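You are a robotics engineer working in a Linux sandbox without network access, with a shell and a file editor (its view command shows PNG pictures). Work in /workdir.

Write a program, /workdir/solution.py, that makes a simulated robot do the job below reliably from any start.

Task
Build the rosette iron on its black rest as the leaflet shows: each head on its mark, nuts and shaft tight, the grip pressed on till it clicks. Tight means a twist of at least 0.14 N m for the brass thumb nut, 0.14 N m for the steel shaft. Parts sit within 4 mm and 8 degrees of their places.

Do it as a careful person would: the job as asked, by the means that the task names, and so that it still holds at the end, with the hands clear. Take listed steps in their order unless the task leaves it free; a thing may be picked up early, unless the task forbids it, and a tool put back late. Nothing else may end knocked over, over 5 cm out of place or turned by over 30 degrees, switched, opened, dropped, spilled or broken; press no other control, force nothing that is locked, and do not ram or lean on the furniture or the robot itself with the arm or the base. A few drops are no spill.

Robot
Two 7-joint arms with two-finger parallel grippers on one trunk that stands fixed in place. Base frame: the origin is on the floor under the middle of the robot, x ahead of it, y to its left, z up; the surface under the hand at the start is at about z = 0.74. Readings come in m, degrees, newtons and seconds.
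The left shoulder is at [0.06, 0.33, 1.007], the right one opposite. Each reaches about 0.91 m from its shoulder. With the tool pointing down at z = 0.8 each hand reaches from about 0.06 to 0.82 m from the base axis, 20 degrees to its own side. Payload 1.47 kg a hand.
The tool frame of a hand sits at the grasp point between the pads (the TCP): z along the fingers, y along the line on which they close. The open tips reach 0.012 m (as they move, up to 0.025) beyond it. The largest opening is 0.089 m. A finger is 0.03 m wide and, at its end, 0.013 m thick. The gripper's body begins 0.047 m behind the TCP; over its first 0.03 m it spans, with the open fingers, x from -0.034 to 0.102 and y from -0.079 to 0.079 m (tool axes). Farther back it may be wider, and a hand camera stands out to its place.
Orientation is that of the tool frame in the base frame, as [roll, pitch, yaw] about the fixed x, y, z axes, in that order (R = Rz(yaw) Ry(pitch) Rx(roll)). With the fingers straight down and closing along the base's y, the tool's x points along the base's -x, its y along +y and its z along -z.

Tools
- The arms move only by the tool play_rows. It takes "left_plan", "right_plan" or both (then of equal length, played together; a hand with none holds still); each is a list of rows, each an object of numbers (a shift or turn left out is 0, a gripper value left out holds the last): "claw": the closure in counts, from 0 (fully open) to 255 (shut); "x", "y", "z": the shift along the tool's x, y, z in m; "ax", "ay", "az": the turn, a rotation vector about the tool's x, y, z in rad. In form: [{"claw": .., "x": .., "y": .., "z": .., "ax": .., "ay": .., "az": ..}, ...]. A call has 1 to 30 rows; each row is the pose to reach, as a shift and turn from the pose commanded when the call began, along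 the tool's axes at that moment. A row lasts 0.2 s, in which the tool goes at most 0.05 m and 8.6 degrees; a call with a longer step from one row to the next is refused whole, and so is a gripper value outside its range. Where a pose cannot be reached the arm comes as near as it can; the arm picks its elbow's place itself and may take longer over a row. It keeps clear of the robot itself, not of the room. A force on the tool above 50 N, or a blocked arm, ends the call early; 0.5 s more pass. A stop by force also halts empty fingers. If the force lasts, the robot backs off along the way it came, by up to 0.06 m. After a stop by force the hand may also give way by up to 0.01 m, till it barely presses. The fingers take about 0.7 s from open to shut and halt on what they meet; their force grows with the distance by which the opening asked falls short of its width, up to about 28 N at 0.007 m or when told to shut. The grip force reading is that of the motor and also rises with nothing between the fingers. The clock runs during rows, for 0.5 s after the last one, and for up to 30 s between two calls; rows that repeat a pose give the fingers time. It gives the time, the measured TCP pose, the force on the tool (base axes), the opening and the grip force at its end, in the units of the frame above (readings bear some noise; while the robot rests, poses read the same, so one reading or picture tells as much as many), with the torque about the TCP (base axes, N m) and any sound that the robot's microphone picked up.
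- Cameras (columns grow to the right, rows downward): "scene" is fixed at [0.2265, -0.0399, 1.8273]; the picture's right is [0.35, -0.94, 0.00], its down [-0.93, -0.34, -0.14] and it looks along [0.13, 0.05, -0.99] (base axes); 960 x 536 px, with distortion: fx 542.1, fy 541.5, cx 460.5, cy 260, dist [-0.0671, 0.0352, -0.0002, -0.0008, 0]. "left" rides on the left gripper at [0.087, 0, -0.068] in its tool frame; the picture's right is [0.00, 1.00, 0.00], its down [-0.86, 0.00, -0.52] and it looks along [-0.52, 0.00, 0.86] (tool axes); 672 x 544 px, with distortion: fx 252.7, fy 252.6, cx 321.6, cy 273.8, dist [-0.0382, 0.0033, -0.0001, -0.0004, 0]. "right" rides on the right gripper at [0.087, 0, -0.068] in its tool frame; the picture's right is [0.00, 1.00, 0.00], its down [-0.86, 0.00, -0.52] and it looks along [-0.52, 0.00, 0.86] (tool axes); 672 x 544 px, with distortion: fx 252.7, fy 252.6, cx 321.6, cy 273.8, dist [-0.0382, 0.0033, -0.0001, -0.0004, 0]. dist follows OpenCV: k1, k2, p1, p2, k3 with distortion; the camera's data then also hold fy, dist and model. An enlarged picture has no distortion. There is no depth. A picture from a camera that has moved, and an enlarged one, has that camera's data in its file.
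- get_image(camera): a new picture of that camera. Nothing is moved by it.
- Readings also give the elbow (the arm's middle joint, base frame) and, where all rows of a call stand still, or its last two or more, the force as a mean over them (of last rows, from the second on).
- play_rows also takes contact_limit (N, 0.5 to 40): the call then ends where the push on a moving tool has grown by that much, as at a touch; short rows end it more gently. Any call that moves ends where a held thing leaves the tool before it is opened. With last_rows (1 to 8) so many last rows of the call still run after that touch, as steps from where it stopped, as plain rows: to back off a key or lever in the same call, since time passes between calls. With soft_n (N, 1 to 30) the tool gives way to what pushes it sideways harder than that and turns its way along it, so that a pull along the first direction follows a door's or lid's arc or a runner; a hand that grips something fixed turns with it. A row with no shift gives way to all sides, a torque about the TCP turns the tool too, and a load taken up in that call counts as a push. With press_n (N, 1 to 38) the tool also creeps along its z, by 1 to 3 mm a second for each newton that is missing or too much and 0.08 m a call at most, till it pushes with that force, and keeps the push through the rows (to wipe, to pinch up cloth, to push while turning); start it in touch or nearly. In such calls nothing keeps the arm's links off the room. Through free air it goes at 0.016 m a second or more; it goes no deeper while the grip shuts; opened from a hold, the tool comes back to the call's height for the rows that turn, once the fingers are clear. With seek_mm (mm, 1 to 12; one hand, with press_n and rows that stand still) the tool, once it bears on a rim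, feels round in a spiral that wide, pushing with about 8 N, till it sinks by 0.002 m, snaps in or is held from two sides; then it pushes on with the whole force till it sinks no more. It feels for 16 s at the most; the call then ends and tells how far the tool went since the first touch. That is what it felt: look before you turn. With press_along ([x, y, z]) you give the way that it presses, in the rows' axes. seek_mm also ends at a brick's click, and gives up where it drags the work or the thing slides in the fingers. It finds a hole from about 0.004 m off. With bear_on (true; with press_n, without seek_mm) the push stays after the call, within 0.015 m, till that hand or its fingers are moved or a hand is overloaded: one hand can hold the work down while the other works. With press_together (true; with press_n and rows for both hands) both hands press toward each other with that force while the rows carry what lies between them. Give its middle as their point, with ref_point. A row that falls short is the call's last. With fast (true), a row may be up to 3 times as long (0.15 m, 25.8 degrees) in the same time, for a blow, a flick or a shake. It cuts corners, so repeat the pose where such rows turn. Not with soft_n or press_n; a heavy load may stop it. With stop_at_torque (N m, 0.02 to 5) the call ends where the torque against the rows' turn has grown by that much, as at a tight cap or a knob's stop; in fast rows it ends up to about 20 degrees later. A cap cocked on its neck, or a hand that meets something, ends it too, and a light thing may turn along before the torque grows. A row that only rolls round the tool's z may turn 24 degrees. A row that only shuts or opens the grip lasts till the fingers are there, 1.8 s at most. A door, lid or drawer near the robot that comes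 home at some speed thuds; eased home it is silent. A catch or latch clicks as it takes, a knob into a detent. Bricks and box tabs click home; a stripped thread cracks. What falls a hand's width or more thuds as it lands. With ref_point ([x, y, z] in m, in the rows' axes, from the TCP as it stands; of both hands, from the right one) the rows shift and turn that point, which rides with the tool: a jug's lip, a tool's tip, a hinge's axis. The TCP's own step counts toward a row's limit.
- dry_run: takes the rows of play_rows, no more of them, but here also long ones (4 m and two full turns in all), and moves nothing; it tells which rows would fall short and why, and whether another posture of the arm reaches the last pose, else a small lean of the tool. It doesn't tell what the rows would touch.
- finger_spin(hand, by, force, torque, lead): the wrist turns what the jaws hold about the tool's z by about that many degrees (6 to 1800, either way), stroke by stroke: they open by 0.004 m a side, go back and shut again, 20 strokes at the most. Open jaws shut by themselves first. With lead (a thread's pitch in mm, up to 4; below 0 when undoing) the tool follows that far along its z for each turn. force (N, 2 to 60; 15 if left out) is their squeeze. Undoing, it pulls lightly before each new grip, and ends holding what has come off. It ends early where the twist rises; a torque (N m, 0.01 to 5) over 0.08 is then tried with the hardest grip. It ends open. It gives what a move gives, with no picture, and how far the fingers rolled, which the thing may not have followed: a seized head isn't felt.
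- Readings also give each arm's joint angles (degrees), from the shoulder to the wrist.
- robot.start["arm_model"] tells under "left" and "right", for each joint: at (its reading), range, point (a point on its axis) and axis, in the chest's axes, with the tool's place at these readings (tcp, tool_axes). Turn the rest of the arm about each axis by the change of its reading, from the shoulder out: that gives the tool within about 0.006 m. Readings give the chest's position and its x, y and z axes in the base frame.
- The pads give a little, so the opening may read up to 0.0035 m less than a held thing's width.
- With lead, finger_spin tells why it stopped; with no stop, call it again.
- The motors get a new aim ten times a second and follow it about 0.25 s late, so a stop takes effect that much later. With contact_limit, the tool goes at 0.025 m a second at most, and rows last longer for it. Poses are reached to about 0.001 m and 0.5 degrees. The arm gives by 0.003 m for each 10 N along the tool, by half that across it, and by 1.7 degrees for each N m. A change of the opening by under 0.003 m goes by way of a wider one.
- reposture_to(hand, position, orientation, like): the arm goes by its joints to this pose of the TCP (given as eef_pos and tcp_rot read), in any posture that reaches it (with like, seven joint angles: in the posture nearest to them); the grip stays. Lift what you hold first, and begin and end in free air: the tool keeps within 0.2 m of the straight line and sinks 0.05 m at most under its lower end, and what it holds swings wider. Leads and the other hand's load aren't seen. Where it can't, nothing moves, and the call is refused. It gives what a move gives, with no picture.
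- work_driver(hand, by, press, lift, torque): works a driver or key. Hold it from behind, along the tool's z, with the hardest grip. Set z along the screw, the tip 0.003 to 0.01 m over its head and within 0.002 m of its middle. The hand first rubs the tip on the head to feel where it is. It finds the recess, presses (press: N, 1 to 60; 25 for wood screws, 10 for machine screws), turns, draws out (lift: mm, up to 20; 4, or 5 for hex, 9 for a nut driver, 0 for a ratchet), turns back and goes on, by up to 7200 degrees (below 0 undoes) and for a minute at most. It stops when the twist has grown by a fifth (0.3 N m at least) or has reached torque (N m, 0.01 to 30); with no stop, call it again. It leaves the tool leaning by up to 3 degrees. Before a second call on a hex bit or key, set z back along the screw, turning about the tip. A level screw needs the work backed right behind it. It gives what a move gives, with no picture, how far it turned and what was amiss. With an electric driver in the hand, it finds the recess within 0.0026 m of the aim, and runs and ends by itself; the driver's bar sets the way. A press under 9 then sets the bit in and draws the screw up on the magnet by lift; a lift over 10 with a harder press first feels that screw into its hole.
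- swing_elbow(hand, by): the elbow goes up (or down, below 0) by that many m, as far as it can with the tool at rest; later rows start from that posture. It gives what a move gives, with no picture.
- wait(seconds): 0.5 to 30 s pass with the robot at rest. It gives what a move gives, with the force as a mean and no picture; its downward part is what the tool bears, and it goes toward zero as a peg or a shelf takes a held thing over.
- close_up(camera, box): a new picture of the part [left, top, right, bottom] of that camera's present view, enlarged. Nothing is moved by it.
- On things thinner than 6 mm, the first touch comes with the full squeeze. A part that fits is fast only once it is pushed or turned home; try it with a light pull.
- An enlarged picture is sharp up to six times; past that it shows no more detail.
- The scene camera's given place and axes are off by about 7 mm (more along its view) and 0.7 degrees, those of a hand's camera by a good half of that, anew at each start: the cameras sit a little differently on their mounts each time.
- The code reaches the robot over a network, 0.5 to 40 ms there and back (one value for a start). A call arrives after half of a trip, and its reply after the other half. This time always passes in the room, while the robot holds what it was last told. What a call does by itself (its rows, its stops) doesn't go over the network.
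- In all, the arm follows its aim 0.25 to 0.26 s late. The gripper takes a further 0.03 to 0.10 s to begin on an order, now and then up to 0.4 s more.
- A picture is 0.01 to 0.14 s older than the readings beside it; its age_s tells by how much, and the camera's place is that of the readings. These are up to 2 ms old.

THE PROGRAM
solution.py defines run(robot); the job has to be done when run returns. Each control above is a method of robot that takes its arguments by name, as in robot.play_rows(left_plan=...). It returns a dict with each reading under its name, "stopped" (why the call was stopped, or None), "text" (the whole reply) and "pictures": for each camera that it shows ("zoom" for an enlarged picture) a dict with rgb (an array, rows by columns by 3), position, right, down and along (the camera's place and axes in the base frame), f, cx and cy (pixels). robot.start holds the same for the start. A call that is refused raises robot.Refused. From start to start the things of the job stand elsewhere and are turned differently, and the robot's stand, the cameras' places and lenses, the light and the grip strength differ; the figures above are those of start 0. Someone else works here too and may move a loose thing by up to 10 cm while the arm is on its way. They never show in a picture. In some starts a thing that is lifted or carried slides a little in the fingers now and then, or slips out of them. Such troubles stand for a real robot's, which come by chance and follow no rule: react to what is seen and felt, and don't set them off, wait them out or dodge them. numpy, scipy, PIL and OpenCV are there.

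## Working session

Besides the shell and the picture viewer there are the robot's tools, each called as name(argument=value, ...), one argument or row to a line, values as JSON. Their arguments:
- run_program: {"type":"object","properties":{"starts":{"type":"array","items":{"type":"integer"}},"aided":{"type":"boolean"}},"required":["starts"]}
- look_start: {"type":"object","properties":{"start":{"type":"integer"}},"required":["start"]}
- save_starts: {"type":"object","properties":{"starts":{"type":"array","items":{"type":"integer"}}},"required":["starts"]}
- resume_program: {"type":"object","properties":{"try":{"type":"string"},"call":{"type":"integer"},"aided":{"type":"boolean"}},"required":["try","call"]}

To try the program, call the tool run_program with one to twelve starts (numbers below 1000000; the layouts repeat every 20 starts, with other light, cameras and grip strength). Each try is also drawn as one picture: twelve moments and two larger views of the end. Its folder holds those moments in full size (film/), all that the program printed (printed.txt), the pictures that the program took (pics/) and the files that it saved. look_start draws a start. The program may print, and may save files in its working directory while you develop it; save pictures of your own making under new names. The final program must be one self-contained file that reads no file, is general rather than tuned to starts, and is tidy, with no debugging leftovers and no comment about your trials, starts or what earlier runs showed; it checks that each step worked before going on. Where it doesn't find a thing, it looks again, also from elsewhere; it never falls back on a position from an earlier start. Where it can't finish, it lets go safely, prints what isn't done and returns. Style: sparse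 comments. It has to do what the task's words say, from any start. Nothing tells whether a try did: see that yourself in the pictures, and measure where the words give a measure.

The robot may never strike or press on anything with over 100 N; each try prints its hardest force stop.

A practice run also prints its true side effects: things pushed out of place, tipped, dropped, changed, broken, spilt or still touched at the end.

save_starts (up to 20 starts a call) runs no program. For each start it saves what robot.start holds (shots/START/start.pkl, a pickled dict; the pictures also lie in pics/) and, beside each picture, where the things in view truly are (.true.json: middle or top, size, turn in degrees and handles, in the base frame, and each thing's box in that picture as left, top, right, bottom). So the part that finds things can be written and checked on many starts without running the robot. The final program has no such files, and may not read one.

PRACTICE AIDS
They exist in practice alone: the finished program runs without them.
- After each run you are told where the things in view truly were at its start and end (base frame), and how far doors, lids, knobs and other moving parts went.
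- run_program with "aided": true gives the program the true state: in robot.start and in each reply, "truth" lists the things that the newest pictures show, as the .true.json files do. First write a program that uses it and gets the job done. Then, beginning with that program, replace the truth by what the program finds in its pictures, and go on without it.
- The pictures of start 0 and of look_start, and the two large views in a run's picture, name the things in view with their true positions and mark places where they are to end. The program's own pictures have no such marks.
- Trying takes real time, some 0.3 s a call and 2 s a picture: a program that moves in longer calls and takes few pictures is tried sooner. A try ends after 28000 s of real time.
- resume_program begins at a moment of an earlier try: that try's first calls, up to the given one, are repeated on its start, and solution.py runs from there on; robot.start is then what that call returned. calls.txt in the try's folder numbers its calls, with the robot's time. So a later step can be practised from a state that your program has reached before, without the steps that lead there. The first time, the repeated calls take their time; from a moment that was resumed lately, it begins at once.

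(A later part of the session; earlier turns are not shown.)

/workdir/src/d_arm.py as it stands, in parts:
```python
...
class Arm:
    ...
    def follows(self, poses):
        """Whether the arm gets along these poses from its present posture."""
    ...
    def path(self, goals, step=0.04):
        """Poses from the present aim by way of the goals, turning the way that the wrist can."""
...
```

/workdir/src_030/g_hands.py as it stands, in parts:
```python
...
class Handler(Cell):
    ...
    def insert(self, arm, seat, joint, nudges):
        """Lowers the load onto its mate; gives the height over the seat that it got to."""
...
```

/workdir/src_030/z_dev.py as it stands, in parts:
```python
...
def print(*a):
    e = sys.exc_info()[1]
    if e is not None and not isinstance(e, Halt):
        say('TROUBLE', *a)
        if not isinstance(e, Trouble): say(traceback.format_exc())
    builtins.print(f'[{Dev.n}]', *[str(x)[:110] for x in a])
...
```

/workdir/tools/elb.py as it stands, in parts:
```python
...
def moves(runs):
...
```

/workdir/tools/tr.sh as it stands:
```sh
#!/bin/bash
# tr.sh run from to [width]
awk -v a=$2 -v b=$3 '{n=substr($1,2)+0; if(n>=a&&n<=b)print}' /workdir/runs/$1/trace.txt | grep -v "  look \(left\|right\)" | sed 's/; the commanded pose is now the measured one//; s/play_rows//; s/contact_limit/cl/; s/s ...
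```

```bash
cd /workdir && cat src/e_bench.py
```

```text
# ---------------------------------------------------------------- what stands on the bench

class Thing:
    def __init__(self, kind, pose, score=1.0):
        self.kind, self.pose, self.score, self.shape = kind, pose, score, SHAPES[kind]
        self.failures, self.hemmed_in = [], False

    @property
    def middle(self):
        return self.pose.out([0, 0, self.shape.height / 2])

    @property
    def lowest(self):
        return self.pose.out(self.shape.cloud)[:, 2].min()

    @property
    def opening(self):
        part = PARTS[self.kind]
        return (part.width + 7 if self.hemmed_in else part.opening) * MM

    @property
    def slide(self):
        """How far it can slide down in the fingers and still be held."""
        return self.shape.height - PARTS[self.kind].pinch * MM

    def bounds(self, margin):
        cloud = self.pose.out(self.shape.cloud[::7])
        return np.vstack([cloud + margin * way for way in np.vstack([np.eye(3)[:2], -np.eye(3)[:2]])])

    def covers(self, place, margin):
        return distances(self.pose.out(self.shape.cloud[::3]), [place]).min() < margin


def hand_hull(gap, shut):
    """Points on the underside of the closing fingers, the body, camera and wrist, in the tool's axes."""
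    tip, inner, outer = finger_tip(shut) / MM, shut / 2 / MM, gap / 2 / MM
    boxes = [(-15, 15, inner, outer + 9, tip), (-15, 15, inner, outer + 16, tip - 14),
             (-20, 20, inner, outer + 28, tip - 36), (-20, 20, inner, min(outer + 42, 82), tip - 48),
             (-38, 40, 0, 82, -45), (40, 114, 0, 30, -50)]
    points = [np.c_[circle(r)[::2], np.full(37, z)] for r, z in ((70, -130), (110, -200), (110, -260))]
    for x0, x1, y0, y1, z in boxes:
        x, y = np.meshgrid(*(np.linspace(a, b, int((b - a) / 4) + 2) for a, b in ((x0, x1), (y0, y1))))
        points += [np.c_[x.ravel(), side * y.ravel(), np.full(x.size, z)] for side in (-1, 1)]
    return np.vstack(points) * MM


CLASH = 330
BODY = np.array([point for point in hand_hull(0.02, 0.02) if point[2] < -0.04])


class Bench:
    def __init__(self, rest):
        self.rest = rest
        self.low, self.high = rest.p[:2] + [-0.24, -0.55], rest.p[:2] + [0.42, 0.55]
        self.grid = Grid(self.low - 0.15, self.high + 0.15, 2 * MM)
        self.ground = {name: np.zeros(self.grid.shape, np.uint8) for name in ('wood', 'green', 'blue', 'paper')}
        self.fixed = np.full(self.grid.shape, BENCH, np.float32)
        self.loose, self.built = [], {}
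        self.shunned, self.doubted, self.overturned, self.bad_grasps = [], [], [], []
        self.leniency = Counter()

    def doubt(self, thing):
        self.loose = [other for other in self.loose if other is not thing]
        self.doubted.append(thing)

    def lacks(self, kind):
        return sum(thing.kind == kind for thing in self.loose + list(self.built.values())) < PARTS[kind].count

    def note_ground(self, search):
        cells = search.grid.cell(self.grid.points(0)).astype(np.float32)
        for name, mask in self.ground.items():
            seen = search.paper if name == 'paper' else (search.tone(name, 0) > 0.5) & search.open
            mask |= cv2.remap(seen.astype(np.uint8), cells[..., 0], cells[..., 1], cv2.INTER_NEAREST)
        green, blue = tidy(self.ground['green'], 5, 9), tidy(self.ground['blue'], 3, 25)
        raised = 5.5 * green + 33.0 * self.peg(green) + 9.0 * blue + 66.0 * cv2.erode(blue, disc(13))
        self.fixed = (BENCH + np.maximum(raised * MM, self.leaflet())).astype(np.float32)

    def peg(self, green):
        """Where the peg stands, near the far left corner of the drying board."""
        for _, area, outline in blobs(green, self.grid):
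            if area > 48000:
                corners = cv2.boxPoints(cv2.minAreaRect(np.float32(outline)))
                k = corners.sum(1).argmax()
                place = corners[k] + 0.04 * unit(corners[[k - 1, k - 3]] - corners[k]).sum(0)
                return np.linalg.norm(self.grid.points(0)[..., :2] - place, axis=2) < 4.5 * MM
        return 0

    def leaflet(self):
        """Heights of the leaflet, which leans back from a straight foot behind the rest."""
        places = self.grid.points(0)[..., :2]
        paper = (self.ground['paper'] > 0) & (places[..., 0] > self.rest.p[0] + 0.1)
        paper &= np.abs(places[..., 1] - self.rest.p[1]) < 0.42
        rows = np.nonzero(paper.any(1))[0]
        if len(rows) < 40:
            return 0
        front = self.grid.place(np.c_[paper[rows].argmax(1), rows])
        best = (0, None, None)
        for angle in np.arange(-30, 30.1, 0.5):
            depth = front @ polar(1, angle * DEG)
            near = np.abs(depth[::5, None] - depth) < 3 * MM
            inliers = near[near.sum(1).argmax()]
            best = max(best, (inliers.sum(), angle, front[inliers]), key=lambda b: b[0])
        back, along = polar(1, best[1] * DEG), polar(1, (best[1] + 90) * DEG)
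        depth, span = places @ back - np.median(best[2] @ back) + 6 * MM, best[2] @ along
        within = (places @ along > span.min() - 8 * MM) & (places @ along < span.max() + 8 * MM)
        return np.clip(2.1 * depth, 0, 0.27) * within

    def on_rest(self, place, margin=0.0):
        return np.abs((place[..., :2] - self.rest.p[:2]) @ self.rest.R[:2, :2]).max(-1) < 0.08 + margin

    def level(self, place):
        """About where the surface is."""
        return BENCH + (12 if self.on_rest(place) else 4) * MM

    def lay(self, kind, pose):
        thing = Thing(kind, pose)
        return pose.raised(self.level(thing.middle) - thing.lowest)

    def heights(self, without=None):
        heights = self.fixed.copy()
        corners = self.rest.out(np.array([[1, 1, 0], [1, -1, 0], [-1, -1, 0], [-1, 1, 0]]) * 0.08)
        cv2.fillConvexPoly(heights, np.int32(np.round(self.grid.cell(corners))), BENCH + 13 * MM)
        for thing in self.loose + list(self.built.values()):
            if thing is not without:
                cloud = thing.pose.out(thing.shape.cloud)
                cells = np.clip(np.round(self.grid.cell(cloud)).astype(int), 0, np.array(self.grid.shape[::-1]) - 1)
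                np.maximum.at(heights, (cells[:, 1], cells[:, 0]), cloud[:, 2])
        return heights

    def crowding(self, hull, without=None):
        """A cost of tool poses: 0 with room all round, over CLASH where the hand would hit something."""
        heights = self.heights(without)
        heights[self.grid.points(0)[..., 1] > self.high[1] - 0.02] = 2
        close = without is not None and without.hemmed_in
        grown = np.dstack([cv2.dilate(heights, disc(cells)) for cells in ((1, 3, 5, 9) if close else (3, 5, 9, 15))])
        hull = hull - np.outer(hull[:, 2] > 0.015, [0, 0, MM * close])
        margin = np.where(hull[:, 2] > 0.015, MM, 4 * MM)

        def cost(tool):
            points = tool.out(hull)
            hits = np.count_nonzero(self.grid.read(grown, points) > (points[:, 2] - margin)[:, None], axis=0)
            return ((hits > 0) + 0.002 * np.minimum(hits, 200)) @ [CLASH, 30, 10, 4]
        return cost

    def headroom(self, poses, load):
        """The TCP height for going along these poses."""
        heights = np.maximum(self.heights(), BENCH + 0.092)
        wide, narrow = (cv2.dilate(heights, np.ones((cells, cells))) for cells in (71, 25))
        needed = []
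        for tool in poses:
            body = tool.out(BODY)
            drop = 0.015 + max(0.025, tool.p[2] - Thing(load.kind, tool * load.pose).lowest) if load else 0.025
            needed.append(self.grid.read(wide, tool.p) + drop)
            needed.append((self.grid.read(narrow, body) - body[:, 2]).max() + tool.p[2])
        return max(needed) + 0.015

    def skim(self, poses, load):
        """These poses at the least heights that carry a load clear even if it slides; it never has far to fall."""
        width = PARTS[load.kind].width * MM
        hull = np.vstack([hand_hull(width, width), load.pose.out(load.shape.cloud[::3])])
        heights = cv2.dilate(np.maximum(self.heights() + load.slide - 5 * MM, BENCH + 0.02), disc(27))
        clouds = [tool.out(hull) - tool.p[2] * UP for tool in poses]
        needed = np.array([(self.grid.read(heights, cloud) - cloud[:, 2]).max() + 0.012 for cloud in clouds])
        needed[[0, -1]] = np.maximum(needed[[0, -1]], [poses[0].p[2], poses[-1].p[2]])
        places = [tool.p for tool in poses]
        return [tool.raised(z - tool.p[2]) for tool, z in zip(poses, (needed - distances(places, places)).max(1))]

    def room(self, taken):
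        return cv2.distanceTransform(1 - taken.astype(np.uint8), cv2.DIST_L2, 3) * self.grid.step

    def elbow_room(self, thing):
        """How far each place is from whatever would stop this thing, and from the bench's edge."""
        ground = tidy(self.ground['wood'] | self.ground['green'] | self.on_rest(self.grid.points(0)), 3, 41)
        return self.room((self.heights(thing) > max(thing.lowest, self.level(thing.middle)) + 4 * MM) | (ground == 0))

    def free_spots(self, near, radius, allowed):
        """The nearest level, empty places for a thing of this radius."""
        places = self.grid.points(BENCH)
        room, open_air = (self.room(self.heights() > BENCH + height) for height in (7 * MM, 35 * MM))
        cost = np.linalg.norm(places[..., :2] - near[:2], axis=2)
        cost += 3 * np.maximum(radius + 0.05 - room, 0) + 1.5 * np.maximum(0.17 - open_air, 0)
        wood, green = tidy(self.ground['wood'], 3, 5), tidy(self.ground['green'], 5, 3)
        size = disc(2 * (radius + 0.015) / self.grid.step)
        level = cv2.erode(wood & (1 - green), size) | cv2.erode(green, size)
        inside = ((places[..., :2] > self.low + [0.18, 0.08]) & (places[..., :2] < self.high - 0.08)).all(2)
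        cost = np.where((level > 0) & (room > radius + 0.015) & inside, cost + 0.15 * green, np.inf)
        places[..., 2] += 8 * MM * green
        spots = np.zeros((0, 3))
        for k in np.argsort(cost, axis=None)[:np.isfinite(cost).sum():5]:
            place = places.reshape(-1, 3)[k]
            if distances(np.vstack([spots, *self.shunned[-4:]]), [place]).min(initial=1) > 0.06 and allowed(place):
                spots = np.vstack([spots, place])
                if len(spots) == 16:
                    break
        return spots
```

```bash
cd /workdir && cat > tools/elb2.py <<'E'
import sys; sys.path.insert(0,'/workdir/tools')
from elb import *
n=rej=0; bad=[]
for run,k,h,name,rows,(p0,q0),(p1,q1),txt in moves('030'):
    if name!='play_rows' or np.linalg.norm(p1.p-p0.p)<0.03: continue
    arm=ARMS[h]; arm.aim=p0; arm.reply={f'{arm.hand}_joint angles':q0}; arm.load=None
    ok=arm.follows(arm.path([p1])); arm.load=1; ok2=arm.follows(arm.path([p1]))
    n+=1; rej+=not ok
    if 'leant' in txt or not ok2 or abs(q1[2])>60: print(run,k,h,rows,q0.astype(int),q1.astype(int),ok,ok2,'LEANT'*('leant' in txt))
print(n,rej)
E
timeout 400 python3 tools/elb2.py | tail -50
```

```text
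030_start100 259 l 4 [-16   9  61 137 -12  39 -97] [ -19    0   64  136   -1   43 -106] False False 
030_start100 384 r 14 [ 16 -37 -37 161 -27  53 -13] [ 34 -36 -62 163 -46  46 -82] False True 
030_start100 386 r 12 [ 34 -36 -62 163 -46  46 -82] [ 45 -22 -76 164 -46  30 -82] False False 
030_start101 362 r 15 [ 18  46  51  64 -34  84  18] [-42 -29  33 127  16  78 -16] False False 
030_start101 382 l 6 [-44  24  72 122 -29  54 -79] [-56  16  86 115 -18  65 -86] False False 
030_start101 392 l 9 [-14  23  57 127 -67  63 -47] [-15   4  70 120 -41  72 -60] False False 
030_start102 274 l 4 [ -27   30   70  127  -39   49 -106] [ -32   27   77  126  -35   53 -108] False False 
030_start102 275 l 2 [ -32   27   77  126  -35   53 -108] [ -42   24   90  123  -28   60 -112] False False 
030_start81 443 l 6 [-40  20  67 122 -24  53 -80] [-51   9  78 115 -10  63 -89] False False 
030_start81 453 l 9 [ -8  28  53 120 -62  71 -41] [ -1  19  61 107 -47  87 -48] False True 
030_start81 454 l 1 [ -1  19  61 107 -47  87 -48] [ -3  17  63 104 -45  91 -51] False False 
030_start92 488 r 4 [ 89  46 -59 100  45  60  46] [ 90  43 -61  99  42  63  48] False True 
030_start92 489 r 2 [ 90  43 -61  99  42  63  48] [ 92  39 -66  94  37  71  50] False False 
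030_start93 46 l 7 [ -1  23  54 114 -23  55  96] [-33  -4  70 122   5  60  26] False False 
030_start93 49 l 7 [-33  -4  70 122   5  60  26] [-20 -14  62 116  13  71 -11] False False 
030_start93 51 l 5 [-20 -14  62 116  13  71 -11] [-18 -10  68 140  22  23 -16] False False 
030_start93 54 l 8 [-18 -10  68 140  22  23 -16] [-13  -4  70 122   4  60 -34] False False 
030_start93 56 l 7 [-13  -4  70 122   4  60 -34] [ -8  28  64 113 -30  58 -59] False False 
030_start93 58 l 8 [ -8  28  64 113 -30  58 -59] [-23 -28  53 121  23  78 -58] False False 
030_start93 60 l 8 [-23 -28  53 121  23  78 -58] [-18  29  62  83 -25  83 -36] False False 
030_start93 100 l 18 [-26 -24  46 169  33  33 -62] [  6  41  52 100 -37  58 -18] False False 
030_start93 109 l 12 [  6  39  54  97 -36  63 -18] [-75  22 126 136 -22  60 -19] False False LEANT
030_start93 113 l 20 [-75  22 126 136 -22  60 -19] [-75  26 130 128 -23  71 -17] False False LEANT
030_start93 114 l 20 [-75  26 130 128 -23  71 -17] [-74  27 134 117 -21  84 -18] False False LEANT
030_start93 261 l 4 [-20  33  73 127 -42  51 -66] [-26  30  80 126 -37  54 -69] False False 
030_start93 262 l 2 [-26  30  80 126 -37  54 -69] [-35  27  91 123 -32  62 -72] False False 
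030_start93 327 l 4 [-12  36  61 114 -40  54 -39] [-14  33  64 113 -37  57 -41] False False 
030_start93 328 l 2 [-14  33  64 113 -37  57 -41] [-19  28  71 110 -30  64 -45] False False 
030_start94 256 l 4 [-49  37  79 129 -47  53 -83] [-53  35  85 128 -43  57 -86] False False 
030_start94 257 l 2 [-53  35  85 128 -43  57 -86] [-60  34  96 124 -38  65 -88] False False 
030_start95 327 r 7 [-51 -17  58 128  17  62  57] [-53  14  59 135 -20  39  80] False False 
030_start95 329 r 3 [-53  14  59 135 -20  39  80] [-60  -9  64 130  10  55  58] False False 
030_start97 521 l 7 [-18 -37  49 134  28  74 -58] [-31 -23  76 142  30  48 -52] False False 
030_start97 525 l 14 [-32 -22  76 141  29  48 -52] [-52 -17  99 144  29  37 -50] False False 
030_start97 527 l 7 [-52 -18 100 143  29  38 -50] [-21 -31  51 118  23  84 -51] False False 
030_start98 30 l 7 [ -1  23  54 114 -23  55  96] [-34  -4  71 122   5  60  27] False False 
030_start98 32 l 7 [-34  -4  71 122   5  60  27] [-19 -14  62 116  13  71 -11] False False 
030_start98 34 l 5 [-19 -14  62 116  13  71 -11] [-18 -10  67 140  21  24 -16] False False 
030_start98 36 l 8 [-18 -10  67 140  21  24 -16] [-15  -4  72 121   4  60 -34] False False 
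030_start98 38 l 7 [-15  -4  72 121   4  60 -34] [ -7  28  62 113 -29  57 -59] False False 
030_start98 40 l 8 [ -7  28  62 113 -29  57 -59] [-24 -29  54 121  24  78 -58] False False 
030_start98 42 l 7 [-24 -29  54 121  24  78 -58] [-17  29  62  83 -26  83 -35] False False 
030_start98 200 l 2 [-10  29  59 113 -31  55 -39] [-14  24  64 110 -25  61 -43] False False 
030_start98 213 r 14 [  9  29 -11 117  11  22  -5] [ -46   36   34  110   89    9 -126] False False 
030_start98 215 r 29 [ -46   36   34  110   89    9 -126] [ -45   43   33  106  100    9 -140] False False 
030_start98 276 l 2 [-21  24  74 126 -30  51 -36] [-33  19  87 123 -22  58 -41] False False 
1470 167
```

run_program(
  starts=[103,104,105,106,107,108,109,110,111,113,118,122],
)

```text
start 103: the program ran to its end; ended at 954 s after 446 calls; force stops 0; side effects: none; picture: runs/032_start103/film.png
truly, at the start (base frame, m): star head middle [0.466, 0.361, 0.778], turned 46.0 degrees; heart head middle [0.66, 0.415, 0.773], turned -162.0 degrees; wheel head middle [0.491, 0.528, 0.773], turned 123.0 degrees; flower head middle [0.348, 0.302, 0.776], turned 116.0 degrees; steel cross middle [0.475, -0.105, 0.763], turned -90.0 degrees; copper splash guard middle [0.529, -0.268, 0.745], turned 41.0 degrees; brass thumb nut middle [0.372, 0.023, 0.75], turned -178.0 degrees; brass thumb nut middle [0.429, -0.183, 0.754], turned -179.0 degrees; brass thumb nut middle [0.551, -0.185, 0.754], turned -32.0 degrees; brass thumb nut middle [0.667, -0.176, 0.746], turned -91.0 degrees; steel shaft middle [0.585, -0.093, 0.799], turned -90.0 degrees; wooden grip middle [0.587, 0.108, 0.782], turned 126.0 degrees; green drying board middle [0.485, -0.105, 0.759], turned -90.0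 degrees; black iron rest middle [0.45, 0.14, 0.746], turned -90.0 degrees; green silicone mat middle [0.486, 0.352, 0.742], turned -102.0 degrees; iron leaflet middle [0.785, 0.113, 0.873], turned -85.0 degrees
truly, at the end (base frame, m): star head middle [0.412, 0.182, 0.782], turned -18.0 degrees; heart head middle [0.406, 0.099, 0.782], turned -90.0 degrees; wheel head middle [0.49, 0.1, 0.782], turned 88.0 degrees; flower head middle [0.491, 0.18, 0.782], turned 90.0 degrees; steel cross middle [0.451, 0.138, 0.81], turned -90.0 degrees; copper splash guard middle [0.451, 0.139, 0.866], turned 70.0 degrees; brass thumb nut middle [0.411, 0.179, 0.805], turned -31.0 degrees; brass thumb nut middle [0.411, 0.099, 0.805], turned -143.0 degrees; brass thumb nut middle [0.49, 0.1, 0.805], turned -31.0 degrees; brass thumb nut middle [0.491, 0.18, 0.805], turned -75.0 degrees; steel shaft middle [0.451, 0.138, 0.864], turned -56.0 degrees; wooden grip middle [0.451, 0.138, 0.914], turned 126.0 degrees; short mould wall middle [0.472, -0.375, 0.779], turned -90.0 degrees; yellow mould pin middle [0.546, -0.355, 0.78], turned -90.0 degrees; long mould wall middle [0.42, -0.43, 0.779], turned -90.0 degrees; yellow mould pin middle [0.546, -0.405, 0.78], turned -90.0 degrees
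[111] the cross on the studs: the cross is not where it was
[446] The iron is built.
[446] t 954.0 calls 446 cpu 110

start 104: the program ran to its end; ended at 1134 s after 586 calls; force stops 0; side effects: none; picture: runs/032_start104/film.png
truly, at the start (base frame, m): star head middle [0.624, 0.196, 0.773], turned 14.0 degrees; heart head middle [0.6, 0.067, 0.773], turned -81.0 degrees; wheel head middle [0.479, 0.279, 0.778], turned 101.0 degrees; flower head middle [0.443, 0.394, 0.773], turned 30.0 degrees; steel cross middle [0.508, -0.29, 0.763], turned 87.0 degrees; copper splash guard middle [0.372, -0.248, 0.753], turned -76.0 degrees; brass thumb nut middle [0.338, -0.112, 0.746], turned 22.0 degrees; brass thumb nut middle [0.631, -0.356, 0.75], turned 91.0 degrees; brass thumb nut middle [0.677, -0.273, 0.746], turned -118.0 degrees; brass thumb nut middle [0.426, -0.407, 0.746], turned 140.0 degrees; steel shaft middle [0.585, -0.243, 0.799], turned -90.0 degrees; wooden grip middle [0.421, -0.332, 0.79], turned -155.0 degrees; green silicone mat middle [0.443, 0.216, 0.742], turned -91.0 degrees; green drying board middle [0.485, -0.255, 0.759], turned -90.0 degrees; black iron rest middle [0.45, -0.01, 0.746], turned -90.0 degrees; yellow mould pin middle [0.546, -0.505, 0.78], turned -90.0 degrees
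truly, at the end (base frame, m): star head middle [0.412, 0.032, 0.782], turned -17.0 degrees; heart head middle [0.406, -0.049, 0.782], turned -89.0 degrees; wheel head middle [0.491, -0.049, 0.782], turned 89.0 degrees; flower head middle [0.49, 0.03, 0.782], turned -30.0 degrees; steel cross middle [0.451, -0.01, 0.81], turned 90.0 degrees; copper splash guard middle [0.451, -0.01, 0.866], turned -45.0 degrees; brass thumb nut middle [0.49, 0.03, 0.805], turned 50.0 degrees; brass thumb nut middle [0.411, -0.049, 0.805], turned -156.0 degrees; brass thumb nut middle [0.412, 0.03, 0.805], turned -89.0 degrees; brass thumb nut middle [0.491, -0.049, 0.805], turned 168.0 degrees; steel shaft middle [0.451, -0.01, 0.864], turned -51.0 degrees; wooden grip middle [0.451, -0.01, 0.914], turned -109.0 degrees; short mould wall middle [0.472, -0.525, 0.779], turned -90.0 degrees; yellow mould pin middle [0.546, -0.505, 0.78], turned -90.0 degrees; long mould wall middle [0.42, -0.58, 0.779], turned -90.0 degrees; yellow mould pin middle [0.546, -0.555, 0.78], turned -90.0 degrees
[586] The iron is built.
[586] t 1133.5 calls 586 cpu 115

start 105: the program ran to its end; ended at 1095 s after 585 calls; force stops 0; side effects: none; picture: runs/032_start105/film.png
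truly, at the start (base frame, m): star head middle [0.547, 0.169, 0.773], turned -99.0 degrees; heart head middle [0.455, 0.345, 0.778], turned 71.0 degrees; wheel head middle [0.579, 0.404, 0.773], turned -1.0 degrees; flower head middle [0.363, 0.539, 0.773], turned -103.0 degrees; steel cross middle [0.573, 0.057, 0.759], turned -169.0 degrees; copper splash guard middle [0.439, -0.112, 0.753], turned 48.0 degrees; brass thumb nut middle [0.631, -0.275, 0.746], turned 37.0 degrees; brass thumb nut middle [0.576, -0.189, 0.754], turned -19.0 degrees; brass thumb nut middle [0.638, -0.112, 0.746], turned 28.0 degrees; brass thumb nut middle [0.361, -0.052, 0.754], turned -86.0 degrees; steel shaft middle [0.552, -0.103, 0.799], turned -91.0 degrees; wooden grip middle [0.266, 0.006, 0.782], turned 81.0 degrees; green silicone mat middle [0.404, 0.353, 0.742], turned -85.0 degrees; iron leaflet middle [0.761, 0.168, 0.873], turned -89.0 degrees; black iron rest middle [0.4, 0.14, 0.746], turned -90.0 degrees; green drying board middle [0.452, -0.114, 0.759], turned -91.0 degrees
truly, at the end (base frame, m): star head middle [0.364, 0.18, 0.782], turned -93.0 degrees; heart head middle [0.356, 0.101, 0.782], turned -90.0 degrees; wheel head middle [0.441, 0.101, 0.782], turned -47.0 degrees; flower head middle [0.441, 0.181, 0.782], turned -149.0 degrees; steel cross middle [0.402, 0.141, 0.81], turned 180.0 degrees; copper splash guard middle [0.402, 0.141, 0.866], turned 81.0 degrees; brass thumb nut middle [0.361, 0.101, 0.805], turned 76.0 degrees; brass thumb nut middle [0.441, 0.181, 0.805], turned -19.0 degrees; brass thumb nut middle [0.441, 0.101, 0.805], turned 39.0 degrees; brass thumb nut middle [0.362, 0.18, 0.805], turned -61.0 degrees; steel shaft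 middle [0.402, 0.141, 0.864], turned -51.0 degrees; wooden grip middle [0.402, 0.141, 0.914], turned 72.0 degrees; yellow mould pin middle [0.496, -0.355, 0.78], turned -90.0 degrees; short mould wall middle [0.422, -0.375, 0.779], turned -90.0 degrees; yellow mould pin middle [0.496, -0.405, 0.78], turned -90.0 degrees; yellow mould pin middle [0.496, -0.455, 0.78], turned -90.0 degrees
[154] the heart head on its mark: the heart is not where it was
[585] The iron is built.
[585] t 1095.2 calls 585 cpu 108

start 106: the program ran to its end; ended at 962 s after 434 calls; force stops 0; side effects: none; picture: runs/032_start106/film.png
truly, at the start (base frame, m): star head middle [0.476, 0.279, 0.778], turned -155.0 degrees; heart head middle [0.364, 0.297, 0.778], turned 35.0 degrees; wheel head middle [0.277, 0.281, 0.777], turned 67.0 degrees; flower head middle [0.535, 0.05, 0.773], turned -144.0 degrees; steel cross middle [0.382, -0.196, 0.763], turned 154.0 degrees; copper splash guard middle [0.586, -0.347, 0.749], turned 11.0 degrees; brass thumb nut middle [0.527, -0.426, 0.746], turned 77.0 degrees; brass thumb nut middle [0.582, -0.071, 0.746], turned -124.0 degrees; brass thumb nut middle [0.431, -0.418, 0.746], turned -16.0 degrees; brass thumb nut middle [0.347, -0.408, 0.746], turned 81.0 degrees; steel shaft middle [0.52, -0.219, 0.799], turned -86.0 degrees; wooden grip middle [0.431, 0.143, 0.787], turned -42.0 degrees; green drying board middle [0.421, -0.238, 0.759], turned -86.0 degrees; yellow mould pin middle [0.496, -0.505, 0.78], turned -90.0 degrees; black iron rest middle [0.4, -0.01, 0.746], turned -90.0 degrees; short mould wall middle [0.422, -0.525, 0.779], turned -90.0 degrees
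truly, at the end (base frame, m): star head middle [0.359, 0.028, 0.782], turned 124.0 degrees; heart head middle [0.355, -0.05, 0.782], turned -91.0 degrees; wheel head middle [0.44, -0.05, 0.782], turned 45.0 degrees; flower head middle [0.44, 0.03, 0.782], turned -149.0 degrees; steel cross middle [0.4, -0.011, 0.81], turned 180.0 degrees; copper splash guard middle [0.4, -0.01, 0.866], turned 60.0 degrees; brass thumb nut middle [0.44, -0.05, 0.805], turned 102.0 degrees; brass thumb nut middle [0.44, 0.03, 0.805], turned -123.0 degrees; brass thumb nut middle [0.361, 0.029, 0.805], turned 6.0 degrees; brass thumb nut middle [0.36, -0.05, 0.805], turned 116.0 degrees; steel shaft middle [0.4, -0.011, 0.864], turned -51.0 degrees; wooden grip middle [0.4, -0.011, 0.914], turned -59.0 degrees; yellow mould pin middle [0.496, -0.505, 0.78], turned -90.0 degrees; short mould wall middle [0.422, -0.525, 0.779], turned -90.0 degrees; yellow mould pin middle [0.496, -0.555, 0.78], turned -90.0 degrees; yellow mould pin middle [0.496, -0.605, 0.78], turned -90.0 degrees
[434] The iron is built.
[434] t 961.5 calls 434 cpu 113

start 107: the program ran to its end; ended at 927 s after 453 calls; force stops 0; side effects: none; picture: runs/032_start107/film.png
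truly, at the start (base frame, m): star head middle [0.533, 0.386, 0.773], turned -126.0 degrees; heart head middle [0.674, 0.231, 0.773], turned -21.0 degrees; wheel head middle [0.385, 0.242, 0.776], turned 90.0 degrees; flower head middle [0.644, -0.016, 0.773], turned -49.0 degrees; steel cross middle [0.532, -0.187, 0.763], turned 25.0 degrees; copper splash guard middle [0.549, -0.344, 0.753], turned -73.0 degrees; brass thumb nut middle [0.372, -0.147, 0.746], turned 174.0 degrees; brass thumb nut middle [0.653, -0.288, 0.754], turned -65.0 degrees; brass thumb nut middle [0.474, -0.397, 0.746], turned 173.0 degrees; brass thumb nut middle [0.383, -0.094, 0.746], turned 137.0 degrees; steel shaft middle [0.635, -0.243, 0.799], turned -90.0 degrees; wooden grip middle [0.432, -0.247, 0.79], turned -137.0 degrees; green drying board middle [0.535, -0.255, 0.759], turned -90.0 degrees; black iron rest middle [0.5, -0.01, 0.746], turned -90.0 degrees; green silicone mat middle [0.503, 0.206, 0.742], turned -92.0 degrees; iron leaflet middle [0.827, -0.05, 0.873], turned -85.0 degrees
truly, at the end (base frame, m): star head middle [0.462, 0.027, 0.782], turned -161.0 degrees; heart head middle [0.457, -0.049, 0.782], turned -89.0 degrees; wheel head middle [0.541, -0.049, 0.782], turned 44.0 degrees; flower head middle [0.54, 0.03, 0.782], turned -30.0 degrees; steel cross middle [0.501, -0.01, 0.81], turned 0.0 degrees; copper splash guard middle [0.501, -0.009, 0.866], turned -43.0 degrees; brass thumb nut middle [0.461, 0.029, 0.805], turned 170.0 degrees; brass thumb nut middle [0.541, -0.049, 0.805], turned -51.0 degrees; brass thumb nut middle [0.462, -0.049, 0.805], turned -159.0 degrees; brass thumb nut middle [0.54, 0.03, 0.805], turned 133.0 degrees; steel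 shaft middle [0.501, -0.01, 0.864], turned -53.0 degrees; wooden grip middle [0.501, -0.01, 0.914], turned -107.0 degrees; long mould wall middle [0.42, -0.58, 0.779], turned -90.0 degrees; short mould wall middle [0.522, -0.525, 0.779], turned -90.0 degrees; long mould wall middle [0.47, -0.58, 0.779], turned -90.0 degrees; yellow mould pin middle [0.596, -0.505, 0.78], turned -90.0 degrees
[453] The iron is built.
[453] t 926.8 calls 453 cpu 97

start 108: the program ran to its end; ended at 979 s after 471 calls; force stops 0; side effects: none; picture: runs/032_start108/film.png
truly, at the start (base frame, m): star head middle [0.603, 0.116, 0.773], turned -91.0 degrees; heart head middle [0.554, 0.3, 0.778], turned 62.0 degrees; wheel head middle [0.438, 0.545, 0.773], turned -78.0 degrees; flower head middle [0.381, 0.337, 0.778], turned 123.0 degrees; steel cross middle [0.499, -0.054, 0.763], turned 85.0 degrees; copper splash guard middle [0.485, -0.24, 0.75], turned -128.0 degrees; brass thumb nut middle [0.636, -0.069, 0.746], turned 101.0 degrees; brass thumb nut middle [0.312, -0.053, 0.746], turned -177.0 degrees; brass thumb nut middle [0.333, 0.081, 0.746], turned 177.0 degrees; brass thumb nut middle [0.421, -0.226, 0.75], turned 109.0 degrees; steel shaft middle [0.585, -0.093, 0.799], turned -90.0 degrees; wooden grip middle [0.454, 0.252, 0.782], turned 59.0 degrees; green drying board middle [0.485, -0.105, 0.759], turned -90.0 degrees; yellow mould pin middle [0.546, -0.355, 0.78], turned -90.0 degrees; short mould wall middle [0.472, -0.375, 0.779], turned -90.0 degrees; black iron rest middle [0.45, 0.14, 0.746], turned -90.0 degrees
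truly, at the end (base frame, m): star head middle [0.414, 0.18, 0.782], turned -92.0 degrees; heart head middle [0.406, 0.1, 0.782], turned -91.0 degrees; wheel head middle [0.49, 0.1, 0.782], turned -135.0 degrees; flower head middle [0.491, 0.179, 0.782], turned 149.0 degrees; steel cross middle [0.451, 0.139, 0.81], turned 90.0 degrees; copper splash guard middle [0.451, 0.14, 0.866], turned -100.0 degrees; brass thumb nut middle [0.411, 0.1, 0.805], turned 111.0 degrees; brass thumb nut middle [0.412, 0.18, 0.805], turned -153.0 degrees; brass thumb nut middle [0.491, 0.179, 0.805], turned -171.0 degrees; brass thumb nut middle [0.49, 0.1, 0.805], turned -69.0 degrees; steel shaft middle [0.451, 0.139, 0.864], turned -66.0 degrees; wooden grip middle [0.451, 0.139, 0.914], turned 43.0 degrees; short mould wall middle [0.472, -0.375, 0.779], turned -90.0 degrees; yellow mould pin middle [0.546, -0.355, 0.78], turned -90.0 degrees; long mould wall middle [0.42, -0.43, 0.779], turned -90.0 degrees; yellow mould pin middle [0.546, -0.405, 0.78], turned -90.0 degrees
[131] the cross on the studs: the cross is not where it was
[268] a nut on the wheel head: the nut slipped
[471] The iron is built.
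[471] t 979.1 calls 471 cpu 110

start 109: the program ran to its end; ended at 1048 s after 507 calls; force stops 0; side effects: none; picture: runs/032_start109/film.png
truly, at the start (base frame, m): star head middle [0.654, 0.317, 0.773], turned -98.0 degrees; heart head middle [0.669, 0.42, 0.773], turned -102.0 degrees; wheel head middle [0.491, 0.493, 0.773], turned -102.0 degrees; flower head middle [0.438, 0.221, 0.777], turned 103.0 degrees; steel cross middle [0.514, -0.081, 0.763], turned -17.0 degrees; copper splash guard middle [0.389, -0.235, 0.752], turned 169.0 degrees; brass thumb nut middle [0.391, 0.004, 0.746], turned 13.0 degrees; brass thumb nut middle [0.489, -0.324, 0.746], turned -118.0 degrees; brass thumb nut middle [0.721, -0.153, 0.746], turned 88.0 degrees; brass thumb nut middle [0.735, -0.243, 0.746], turned -17.0 degrees; steel shaft middle [0.635, -0.143, 0.799], turned -90.0 degrees; wooden grip middle [0.633, 0.176, 0.782], turned 11.0 degrees; green drying board middle [0.535, -0.155, 0.759], turned -90.0 degrees; green silicone mat middle [0.51, 0.325, 0.742], turned -90.0 degrees; black iron rest middle [0.5, 0.09, 0.746], turned -90.0 degrees; yellow mould pin middle [0.596, -0.405, 0.78], turned -90.0 degrees
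truly, at the end (base frame, m): star head middle [0.464, 0.131, 0.782], turned -89.0 degrees; heart head middle [0.455, 0.051, 0.782], turned -90.0 degrees; wheel head middle [0.541, 0.051, 0.782], turned -136.0 degrees; flower head middle [0.54, 0.131, 0.782], turned 150.0 degrees; steel cross middle [0.5, 0.09, 0.81], turned 0.0 degrees; copper splash guard middle [0.5, 0.091, 0.866], turned -161.0 degrees; brass thumb nut middle [0.54, 0.131, 0.805], turned 20.0 degrees; brass thumb nut middle [0.461, 0.131, 0.805], turned -91.0 degrees; brass thumb nut middle [0.46, 0.051, 0.805], turned 49.0 degrees; brass thumb nut middle [0.541, 0.051, 0.805], turned -9.0 degrees; steel shaft middle [0.5, 0.09, 0.864], turned -58.0 degrees; wooden grip middle [0.5, 0.09, 0.914], turned -4.0 degrees; long mould wall middle [0.42, -0.48, 0.779], turned -90.0 degrees; short mould wall middle [0.522, -0.425, 0.779], turned -90.0 degrees; long mould wall middle [0.47, -0.48, 0.779], turned -90.0 degrees; yellow mould pin middle [0.596, -0.405, 0.78], turned -90.0 degrees
[323] a nut on the heart head: the nut slipped
[507] The iron is built.
[507] t 1047.6 calls 507 cpu 124

start 110: the program ran to its end; ended at 1204 s after 627 calls; force stops 0; side effects: none; picture: runs/032_start110/film.png
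truly, at the start (base frame, m): star head middle [0.412, 0.23, 0.778], turned -12.0 degrees; heart head middle [0.528, 0.334, 0.776], turned 132.0 degrees; wheel head middle [0.601, -0.018, 0.773], turned -112.0 degrees; flower head middle [0.396, 0.133, 0.778], turned -159.0 degrees; steel cross middle [0.438, -0.258, 0.763], turned -143.0 degrees; copper splash guard middle [0.453, -0.395, 0.753], turned -171.0 degrees; brass thumb nut middle [0.34, -0.382, 0.754], turned 165.0 degrees; brass thumb nut middle [0.519, -0.005, 0.746], turned -111.0 degrees; brass thumb nut middle [0.571, -0.109, 0.746], turned 153.0 degrees; brass thumb nut middle [0.718, -0.302, 0.746], turned 163.0 degrees; steel shaft middle [0.535, -0.293, 0.799], turned -90.0 degrees; wooden grip middle [0.28, -0.25, 0.782], turned -43.0 degrees; green silicone mat middle [0.471, 0.213, 0.742], turned -79.0 degrees; black iron rest middle [0.4, -0.06, 0.746], turned -90.0 degrees; green drying board middle [0.435, -0.305, 0.759], turned -90.0 degrees; iron leaflet middle [0.777, -0.024, 0.873], turned -86.0 degrees
truly, at the end (base frame, m): star head middle [0.36, -0.017, 0.782], turned -22.0 degrees; heart head middle [0.355, -0.099, 0.782], turned -91.0 degrees; wheel head middle [0.44, -0.1, 0.782], turned -137.0 degrees; flower head middle [0.44, -0.021, 0.782], turned -149.0 degrees; steel cross middle [0.4, -0.06, 0.81], turned -90.0 degrees; copper splash guard middle [0.4, -0.06, 0.866], turned -126.0 degrees; brass thumb nut middle [0.44, -0.1, 0.805], turned -128.0 degrees; brass thumb nut middle [0.44, -0.021, 0.805], turned -144.0 degrees; brass thumb nut middle [0.359, -0.02, 0.805], turned 129.0 degrees; brass thumb nut middle [0.36, -0.099, 0.805], turned -157.0 degrees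; steel shaft middle [0.4, -0.06, 0.864], turned -50.0 degrees; wooden grip middle [0.4, -0.06, 0.914], turned -29.0 degrees; yellow mould pin middle [0.496, -0.555, 0.78], turned -90.0 degrees; short mould wall middle [0.422, -0.575, 0.779], turned -90.0 degrees; yellow mould pin middle [0.496, -0.605, 0.78], turned -90.0 degrees; yellow mould pin middle [0.496, -0.655, 0.78], turned -90.0 degrees
[289] a nut on the wheel head: the nut is not where it was
[300] a nut on the wheel head: the nut does not lie in the fingers as it was taken
[506] the shaft on the cross: the shaft does not lie in the fingers as it was taken
[520] the shaft on the cross: the shaft is not where it was
[627] The iron is built.
[627] t 1204.3 calls 627 cpu 151

start 111: the program ran to its end; ended at 960 s after 437 calls; force stops 0; side effects: none; picture: runs/032_start111/film.png
truly, at the start (base frame, m): star head middle [0.541, 0.029, 0.773], turned -130.0 degrees; heart head middle [0.575, 0.191, 0.773], turned 74.0 degrees; wheel head middle [0.371, 0.319, 0.778], turned 138.0 degrees; flower head middle [0.428, 0.127, 0.778], turned 71.0 degrees; steel cross middle [0.373, -0.225, 0.763], turned 8.0 degrees; copper splash guard middle [0.689, -0.369, 0.745], turned -7.0 degrees; brass thumb nut middle [0.379, -0.486, 0.746], turned -79.0 degrees; brass thumb nut middle [0.541, -0.255, 0.754], turned 109.0 degrees; brass thumb nut middle [0.486, -0.198, 0.754], turned 74.0 degrees; brass thumb nut middle [0.52, -0.488, 0.746], turned -115.0 degrees; steel shaft middle [0.516, -0.293, 0.799], turned -94.0 degrees; wooden grip middle [0.408, -0.382, 0.79], turned 35.0 degrees; green drying board middle [0.416, -0.299, 0.759], turned -94.0 degrees; black iron rest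 middle [0.4, -0.06, 0.746], turned -90.0 degrees; yellow mould pin middle [0.496, -0.556, 0.78], turned -90.0 degrees; short mould wall middle [0.422, -0.575, 0.779], turned -90.0 degrees
truly, at the end (base frame, m): star head middle [0.361, -0.022, 0.782], turned -161.0 degrees; heart head middle [0.356, -0.099, 0.782], turned -91.0 degrees; wheel head middle [0.441, -0.099, 0.782], turned 90.0 degrees; flower head middle [0.44, -0.02, 0.782], turned 91.0 degrees; steel cross middle [0.401, -0.06, 0.81], turned 0.0 degrees; copper splash guard middle [0.401, -0.059, 0.866], turned 37.0 degrees; brass thumb nut middle [0.441, -0.099, 0.805], turned -22.0 degrees; brass thumb nut middle [0.361, -0.099, 0.805], turned 110.0 degrees; brass thumb nut middle [0.44, -0.02, 0.805], turned 63.0 degrees; brass thumb nut middle [0.361, -0.02, 0.805], turned -71.0 degrees; steel shaft middle [0.401, -0.06, 0.864], turned -55.0 degrees; wooden grip middle [0.401, -0.06, 0.914], turned 66.0 degrees; yellow mould pin middle [0.496, -0.556, 0.78], turned -90.0 degrees; short mould wall middle [0.422, -0.575, 0.779], turned -90.0 degrees; yellow mould pin middle [0.496, -0.605, 0.78], turned -90.0 degrees; yellow mould pin middle [0.496, -0.655, 0.78], turned -90.0 degrees
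[102] the heart head on its mark: the heart is not where it was
[192] a nut on the star head: the fingers met something beside the nut
[437] The iron is built.
[437] t 959.6 calls 437 cpu 136

start 113: the program ran to its end; ended at 1092 s after 567 calls; force stops 0; side effects: none; picture: runs/032_start113/film.png
truly, at the start (base frame, m): star head middle [0.262, 0.116, 0.773], turned 82.0 degrees; heart head middle [0.574, -0.009, 0.773], turned -142.0 degrees; wheel head middle [0.317, 0.277, 0.778], turned 175.0 degrees; flower head middle [0.459, 0.114, 0.778], turned 70.0 degrees; steel cross middle [0.461, -0.265, 0.763], turned 81.0 degrees; copper splash guard middle [0.534, -0.451, 0.753], turned 139.0 degrees; brass thumb nut middle [0.284, 0.043, 0.746], turned -131.0 degrees; brass thumb nut middle [0.572, -0.174, 0.746], turned 97.0 degrees; brass thumb nut middle [0.348, -0.437, 0.754], turned 46.0 degrees; brass thumb nut middle [0.267, -0.296, 0.746], turned -154.0 degrees; steel shaft middle [0.545, -0.328, 0.799], turned -90.0 degrees; wooden grip middle [0.358, -0.357, 0.79], turned 75.0 degrees; green silicone mat middle [0.399, 0.195, 0.742], turned -84.0 degrees; green drying board middle [0.445, -0.34, 0.759], turned -90.0 degrees; black iron rest middle [0.4, -0.06, 0.746], turned -90.0 degrees; iron leaflet middle [0.762, -0.104, 0.873], turned -81.0 degrees
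truly, at the end (base frame, m): star head middle [0.359, -0.021, 0.782], turned 125.0 degrees; heart head middle [0.357, -0.099, 0.782], turned -90.0 degrees; wheel head middle [0.441, -0.099, 0.782], turned 135.0 degrees; flower head middle [0.44, -0.02, 0.782], turned 89.0 degrees; steel cross middle [0.401, -0.06, 0.81], turned 90.0 degrees; copper splash guard middle [0.402, -0.06, 0.866], turned -157.0 degrees; brass thumb nut middle [0.44, -0.02, 0.805], turned -146.0 degrees; brass thumb nut middle [0.361, -0.02, 0.805], turned 91.0 degrees; brass thumb nut middle [0.362, -0.099, 0.805], turned 87.0 degrees; brass thumb nut middle [0.441, -0.099, 0.805], turned -147.0 degrees; steel shaft middle [0.401, -0.06, 0.864], turned -36.0 degrees; wooden grip middle [0.401, -0.06, 0.914], turned 120.0 degrees; yellow mould pin middle [0.496, -0.555, 0.78], turned -90.0 degrees; short mould wall middle [0.422, -0.575, 0.779], turned -90.0 degrees; yellow mould pin middle [0.496, -0.605, 0.78], turned -90.0 degrees; yellow mould pin middle [0.496, -0.655, 0.78], turned -90.0 degrees
[567] The iron is built.
[567] t 1092.2 calls 567 cpu 124

start 118: the program ran to its end; ended at 939 s after 438 calls; force stops 0; side effects: none; picture: runs/032_start118/film.png
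truly, at the start (base frame, m): star head middle [0.316, 0.136, 0.778], turned -73.0 degrees; heart head middle [0.449, 0.328, 0.773], turned -1.0 degrees; wheel head middle [0.596, 0.232, 0.773], turned 72.0 degrees; flower head middle [0.562, 0.06, 0.773], turned 91.0 degrees; steel cross middle [0.481, -0.227, 0.763], turned 102.0 degrees; copper splash guard middle [0.617, -0.416, 0.75], turned 85.0 degrees; brass thumb nut middle [0.562, -0.01, 0.746], turned 105.0 degrees; brass thumb nut middle [0.346, -0.419, 0.754], turned 104.0 degrees; brass thumb nut middle [0.624, -0.347, 0.749], turned -66.0 degrees; brass thumb nut middle [0.392, -0.412, 0.754], turned 149.0 degrees; steel shaft middle [0.574, -0.289, 0.799], turned -89.0 degrees; wooden grip middle [0.464, -0.381, 0.79], turned -173.0 degrees; green silicone mat middle [0.385, 0.154, 0.742], turned -100.0 degrees; green drying board middle [0.474, -0.303, 0.759], turned -89.0 degrees; black iron rest middle [0.4, -0.06, 0.746], turned -90.0 degrees; yellow mould pin middle [0.496, -0.555, 0.78], turned -90.0 degrees
truly, at the end (base frame, m): star head middle [0.364, -0.02, 0.782], turned -90.0 degrees; heart head middle [0.358, -0.099, 0.782], turned -90.0 degrees; wheel head middle [0.44, -0.1, 0.782], turned 42.0 degrees; flower head middle [0.441, -0.021, 0.782], turned 90.0 degrees; steel cross middle [0.402, -0.06, 0.81], turned 90.0 degrees; copper splash guard middle [0.403, -0.06, 0.866], turned 134.0 degrees; brass thumb nut middle [0.362, -0.02, 0.805], turned 72.0 degrees; brass thumb nut middle [0.363, -0.099, 0.805], turned 144.0 degrees; brass thumb nut middle [0.44, -0.1, 0.805], turned -18.0 degrees; brass thumb nut middle [0.441, -0.021, 0.805], turned -154.0 degrees; steel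 shaft middle [0.402, -0.06, 0.864], turned -40.0 degrees; wooden grip middle [0.402, -0.06, 0.914], turned -129.0 degrees; yellow mould pin middle [0.496, -0.555, 0.78], turned -90.0 degrees; short mould wall middle [0.422, -0.575, 0.779], turned -90.0 degrees; yellow mould pin middle [0.496, -0.605, 0.78], turned -90.0 degrees; yellow mould pin middle [0.496, -0.655, 0.78], turned -90.0 degrees
[438] The iron is built.
[438] t 938.9 calls 438 cpu 102

start 122: the program ran to its end; ended at 1090 s after 582 calls; force stops 0; side effects: none; picture: runs/032_start122/film.png
truly, at the start (base frame, m): star head middle [0.624, 0.121, 0.773], turned 179.0 degrees; heart head middle [0.48, 0.347, 0.778], turned 112.0 degrees; wheel head middle [0.472, 0.196, 0.778], turned -47.0 degrees; flower head middle [0.626, 0.229, 0.773], turned -113.0 degrees; steel cross middle [0.483, -0.293, 0.763], turned -77.0 degrees; copper splash guard middle [0.63, -0.056, 0.745], turned 54.0 degrees; brass thumb nut middle [0.454, 0.116, 0.746], turned -141.0 degrees; brass thumb nut middle [0.527, -0.4, 0.754], turned -41.0 degrees; brass thumb nut middle [0.515, -0.122, 0.746], turned 115.0 degrees; brass thumb nut middle [0.636, -0.358, 0.754], turned -40.0 degrees; steel shaft middle [0.587, -0.256, 0.799], turned -77.0 degrees; wooden grip middle [0.595, 0.034, 0.782], turned -45.0 degrees; green silicone mat middle [0.461, 0.263, 0.742], turned -90.0 degrees; green drying board middle [0.492, -0.291, 0.759], turned -77.0 degrees; black iron rest middle [0.45, -0.01, 0.746], turned -90.0 degrees; yellow mould pin middle [0.546, -0.505, 0.78], turned -90.0 degrees
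truly, at the end (base frame, m): star head middle [0.408, 0.029, 0.782], turned 127.0 degrees; heart head middle [0.405, -0.049, 0.782], turned -91.0 degrees; wheel head middle [0.49, -0.049, 0.782], turned -46.0 degrees; flower head middle [0.49, 0.03, 0.782], turned -88.0 degrees; steel cross middle [0.45, -0.01, 0.81], turned -90.0 degrees; copper splash guard middle [0.45, -0.01, 0.866], turned 69.0 degrees; brass thumb nut middle [0.49, 0.03, 0.805], turned 174.0 degrees; brass thumb nut middle [0.41, -0.049, 0.805], turned 0.0 degrees; brass thumb nut middle [0.41, 0.03, 0.805], turned 134.0 degrees; brass thumb nut middle [0.49, -0.049, 0.805], turned -21.0 degrees; steel shaft middle [0.45, -0.01, 0.864], turned -26.0 degrees; wooden grip middle [0.45, -0.01, 0.914], turned -61.0 degrees; short mould wall middle [0.472, -0.525, 0.779], turned -90.0 degrees; yellow mould pin middle [0.546, -0.505, 0.78], turned -90.0 degrees; long mould wall middle [0.42, -0.58, 0.779], turned -90.0 degrees; yellow mould pin middle [0.546, -0.555, 0.78], turned -90.0 degrees
[582] The iron is built.
[582] t 1090.2 calls 582 cpu 96
```

```bash
cd /workdir && cp -r src src_032 && grep -c leant runs/032_*/trace.txt; grep -c snap runs/032_*/trace.txt; grep -h -o "reposture_to" runs/032_*/trace.txt | wc -l; grep -l REFUSED runs/032_*/trace.txt; grep -h "thud\|crack" runs/032_*/trace.txt | cut -c1-260 | head -20; ls runs/032_start103; cat runs/032_start103/printed.txt | tail -5
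```

```text
runs/032_start103/trace.txt:0
runs/032_start104/trace.txt:0
runs/032_start105/trace.txt:0
runs/032_start106/trace.txt:0
runs/032_start107/trace.txt:0
runs/032_start108/trace.txt:0
runs/032_start109/trace.txt:0
runs/032_start110/trace.txt:0
runs/032_start111/trace.txt:0
runs/032_start113/trace.txt:0
runs/032_start118/trace.txt:0
runs/032_start122/trace.txt:0
runs/032_start103/trace.txt:1
runs/032_start104/trace.txt:1
runs/032_start105/trace.txt:1
runs/032_start106/trace.txt:1
runs/032_start107/trace.txt:1
runs/032_start108/trace.txt:1
runs/032_start109/trace.txt:1
runs/032_start110/trace.txt:1
runs/032_start111/trace.txt:1
runs/032_start113/trace.txt:1
runs/032_start118/trace.txt:1
runs/032_start122/trace.txt:1
75
calls.txt
film
film.png
pics
printed.txt
solution.py
trace.txt
views.pkl
[111] the cross on the studs: the cross is not where it was
[446] The iron is built.
[446] t 954.0 calls 446 cpu 110
```

```bash
cd /workdir && grep -h "^\[.*\]     [lr] " runs/032_*/trace.txt | sed -E 's/.* q \[[-0-9, ]+\]//' | sed -E 's/[-0-9.]+/N/g' | cut -c1-150 | sort | uniq -c | sort -rn | head -40
```

```text
(no output)
```

```bash
cd /workdir && grep -h " q \[" runs/032_*/trace.txt | sed -E 's/.* q \[[-0-9, ]+\]//' | sed -E 's/-?[0-9]+(\.[0-9]+)?/N/g' | cut -c1-200 | sort | uniq -c | sort -rn | head -30; cat tools/ev.sh; tools/ev.sh 032_start110 480 560 190
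```

```text
   4505  
    187  stopped in row N (right hand): TOUCH got
    127  stopped in row N (left hand): TOUCH got
     81  stopped in row N (right hand): the torque grew by the amount asked; the commanded pose is now the measured one
     51  stopped in row N (left hand): the torque grew by the amount asked; the commanded pose is now the measured one
      7  heard: snap | stopped in row N (right hand): TOUCH got
      5  heard: snap | stopped in row N (left hand): TOUCH got
      2  stopped in row N (right hand): the held thing left the tool; the commanded pose is now the measured one
#!/bin/bash
# ev.sh run from to : events only
/workdir/tools/tr.sh $1 $2 $3 400 | grep -v "^\[[0-9 ]*\] [lr] " | grep -v " prior \| stock \|insert at" | cut -c1-${4:-170}
[483 900] HEAD heart r -2.6 []
[486 903] HEAD heart r 0.2 []
[495 924] HEAD heart r -0.0 []
[496 926] DONE heart nut cpu 108
[496 926] STEP place shaft
[500 932] measure shaft [ 535.5 -292.8 748.6] yaw 2.5 tilt 0.0 score 0.29 
[503 940] picked right shaft [-0.4 0.2 63.2] yaw -30.2 tilt 179.9 lean 0
[506 944] TROUBLE the shaft on the cross: the shaft does not lie in the fingers as it was taken
[510 950] hold shaft [-0.4 -0. 63.1] yaw -30.3 tilt 179.6 score 0.69 
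[513 960] released shaft [568.1 -69.6 740.5] yaw 57.7 tilt 0.4 lean 0
[514 962] STEP place shaft
[518 966] LOST shaft truth [] known []
[520 977] LOST shaft truth [] known []
[520 977] TROUBLE the shaft on the cross: the shaft is not where it was
[520 977] STEP place shaft
[522 986] LOST shaft truth [] known []
[524 988] LOST shaft truth [] known []
[527 992] LOST shaft truth [] known []
[529 995] LOST shaft truth [] known []
[533 1003] LOST shaft truth [] known []
[535 1012] LOST shaft truth [] known [([0.567, -0.071, 0.789], 0, np.float64(1.48))]
[542 1022] measure shaft [567. -69.6 739. ] yaw -0.4 tilt 0.0 score 0.43 
[546 1030] picked left shaft [ 0.1 0.3 63.9] yaw 74.8 tilt 179.8 lean 0
[548 1033] hold shaft [-0.2 0.2 65.5] yaw 74.8 tilt 179.3 score 1.36 
[548 1033] locate cross True [399.4 -59.8 795. ] yaw 90.1 tilt 0.1 score 0.32 
[550 1040] inserted shaft 3.5
[551 1041] released shaft [399.6 -60.9 816.4] yaw -15.0 tilt 0.3 lean 1
[553 1043] sits True shaft [ 0.2 -0.8 3.5] yaw -0.0 tilt 0.4 
[553 1043] DONE shaft cpu 142
[553 1043] STEP tighten_shaft shaft
[555 1045] locate cross True [399.2 -59.7 795. ] yaw 90.3 tilt 0.2 score 0.28 
```

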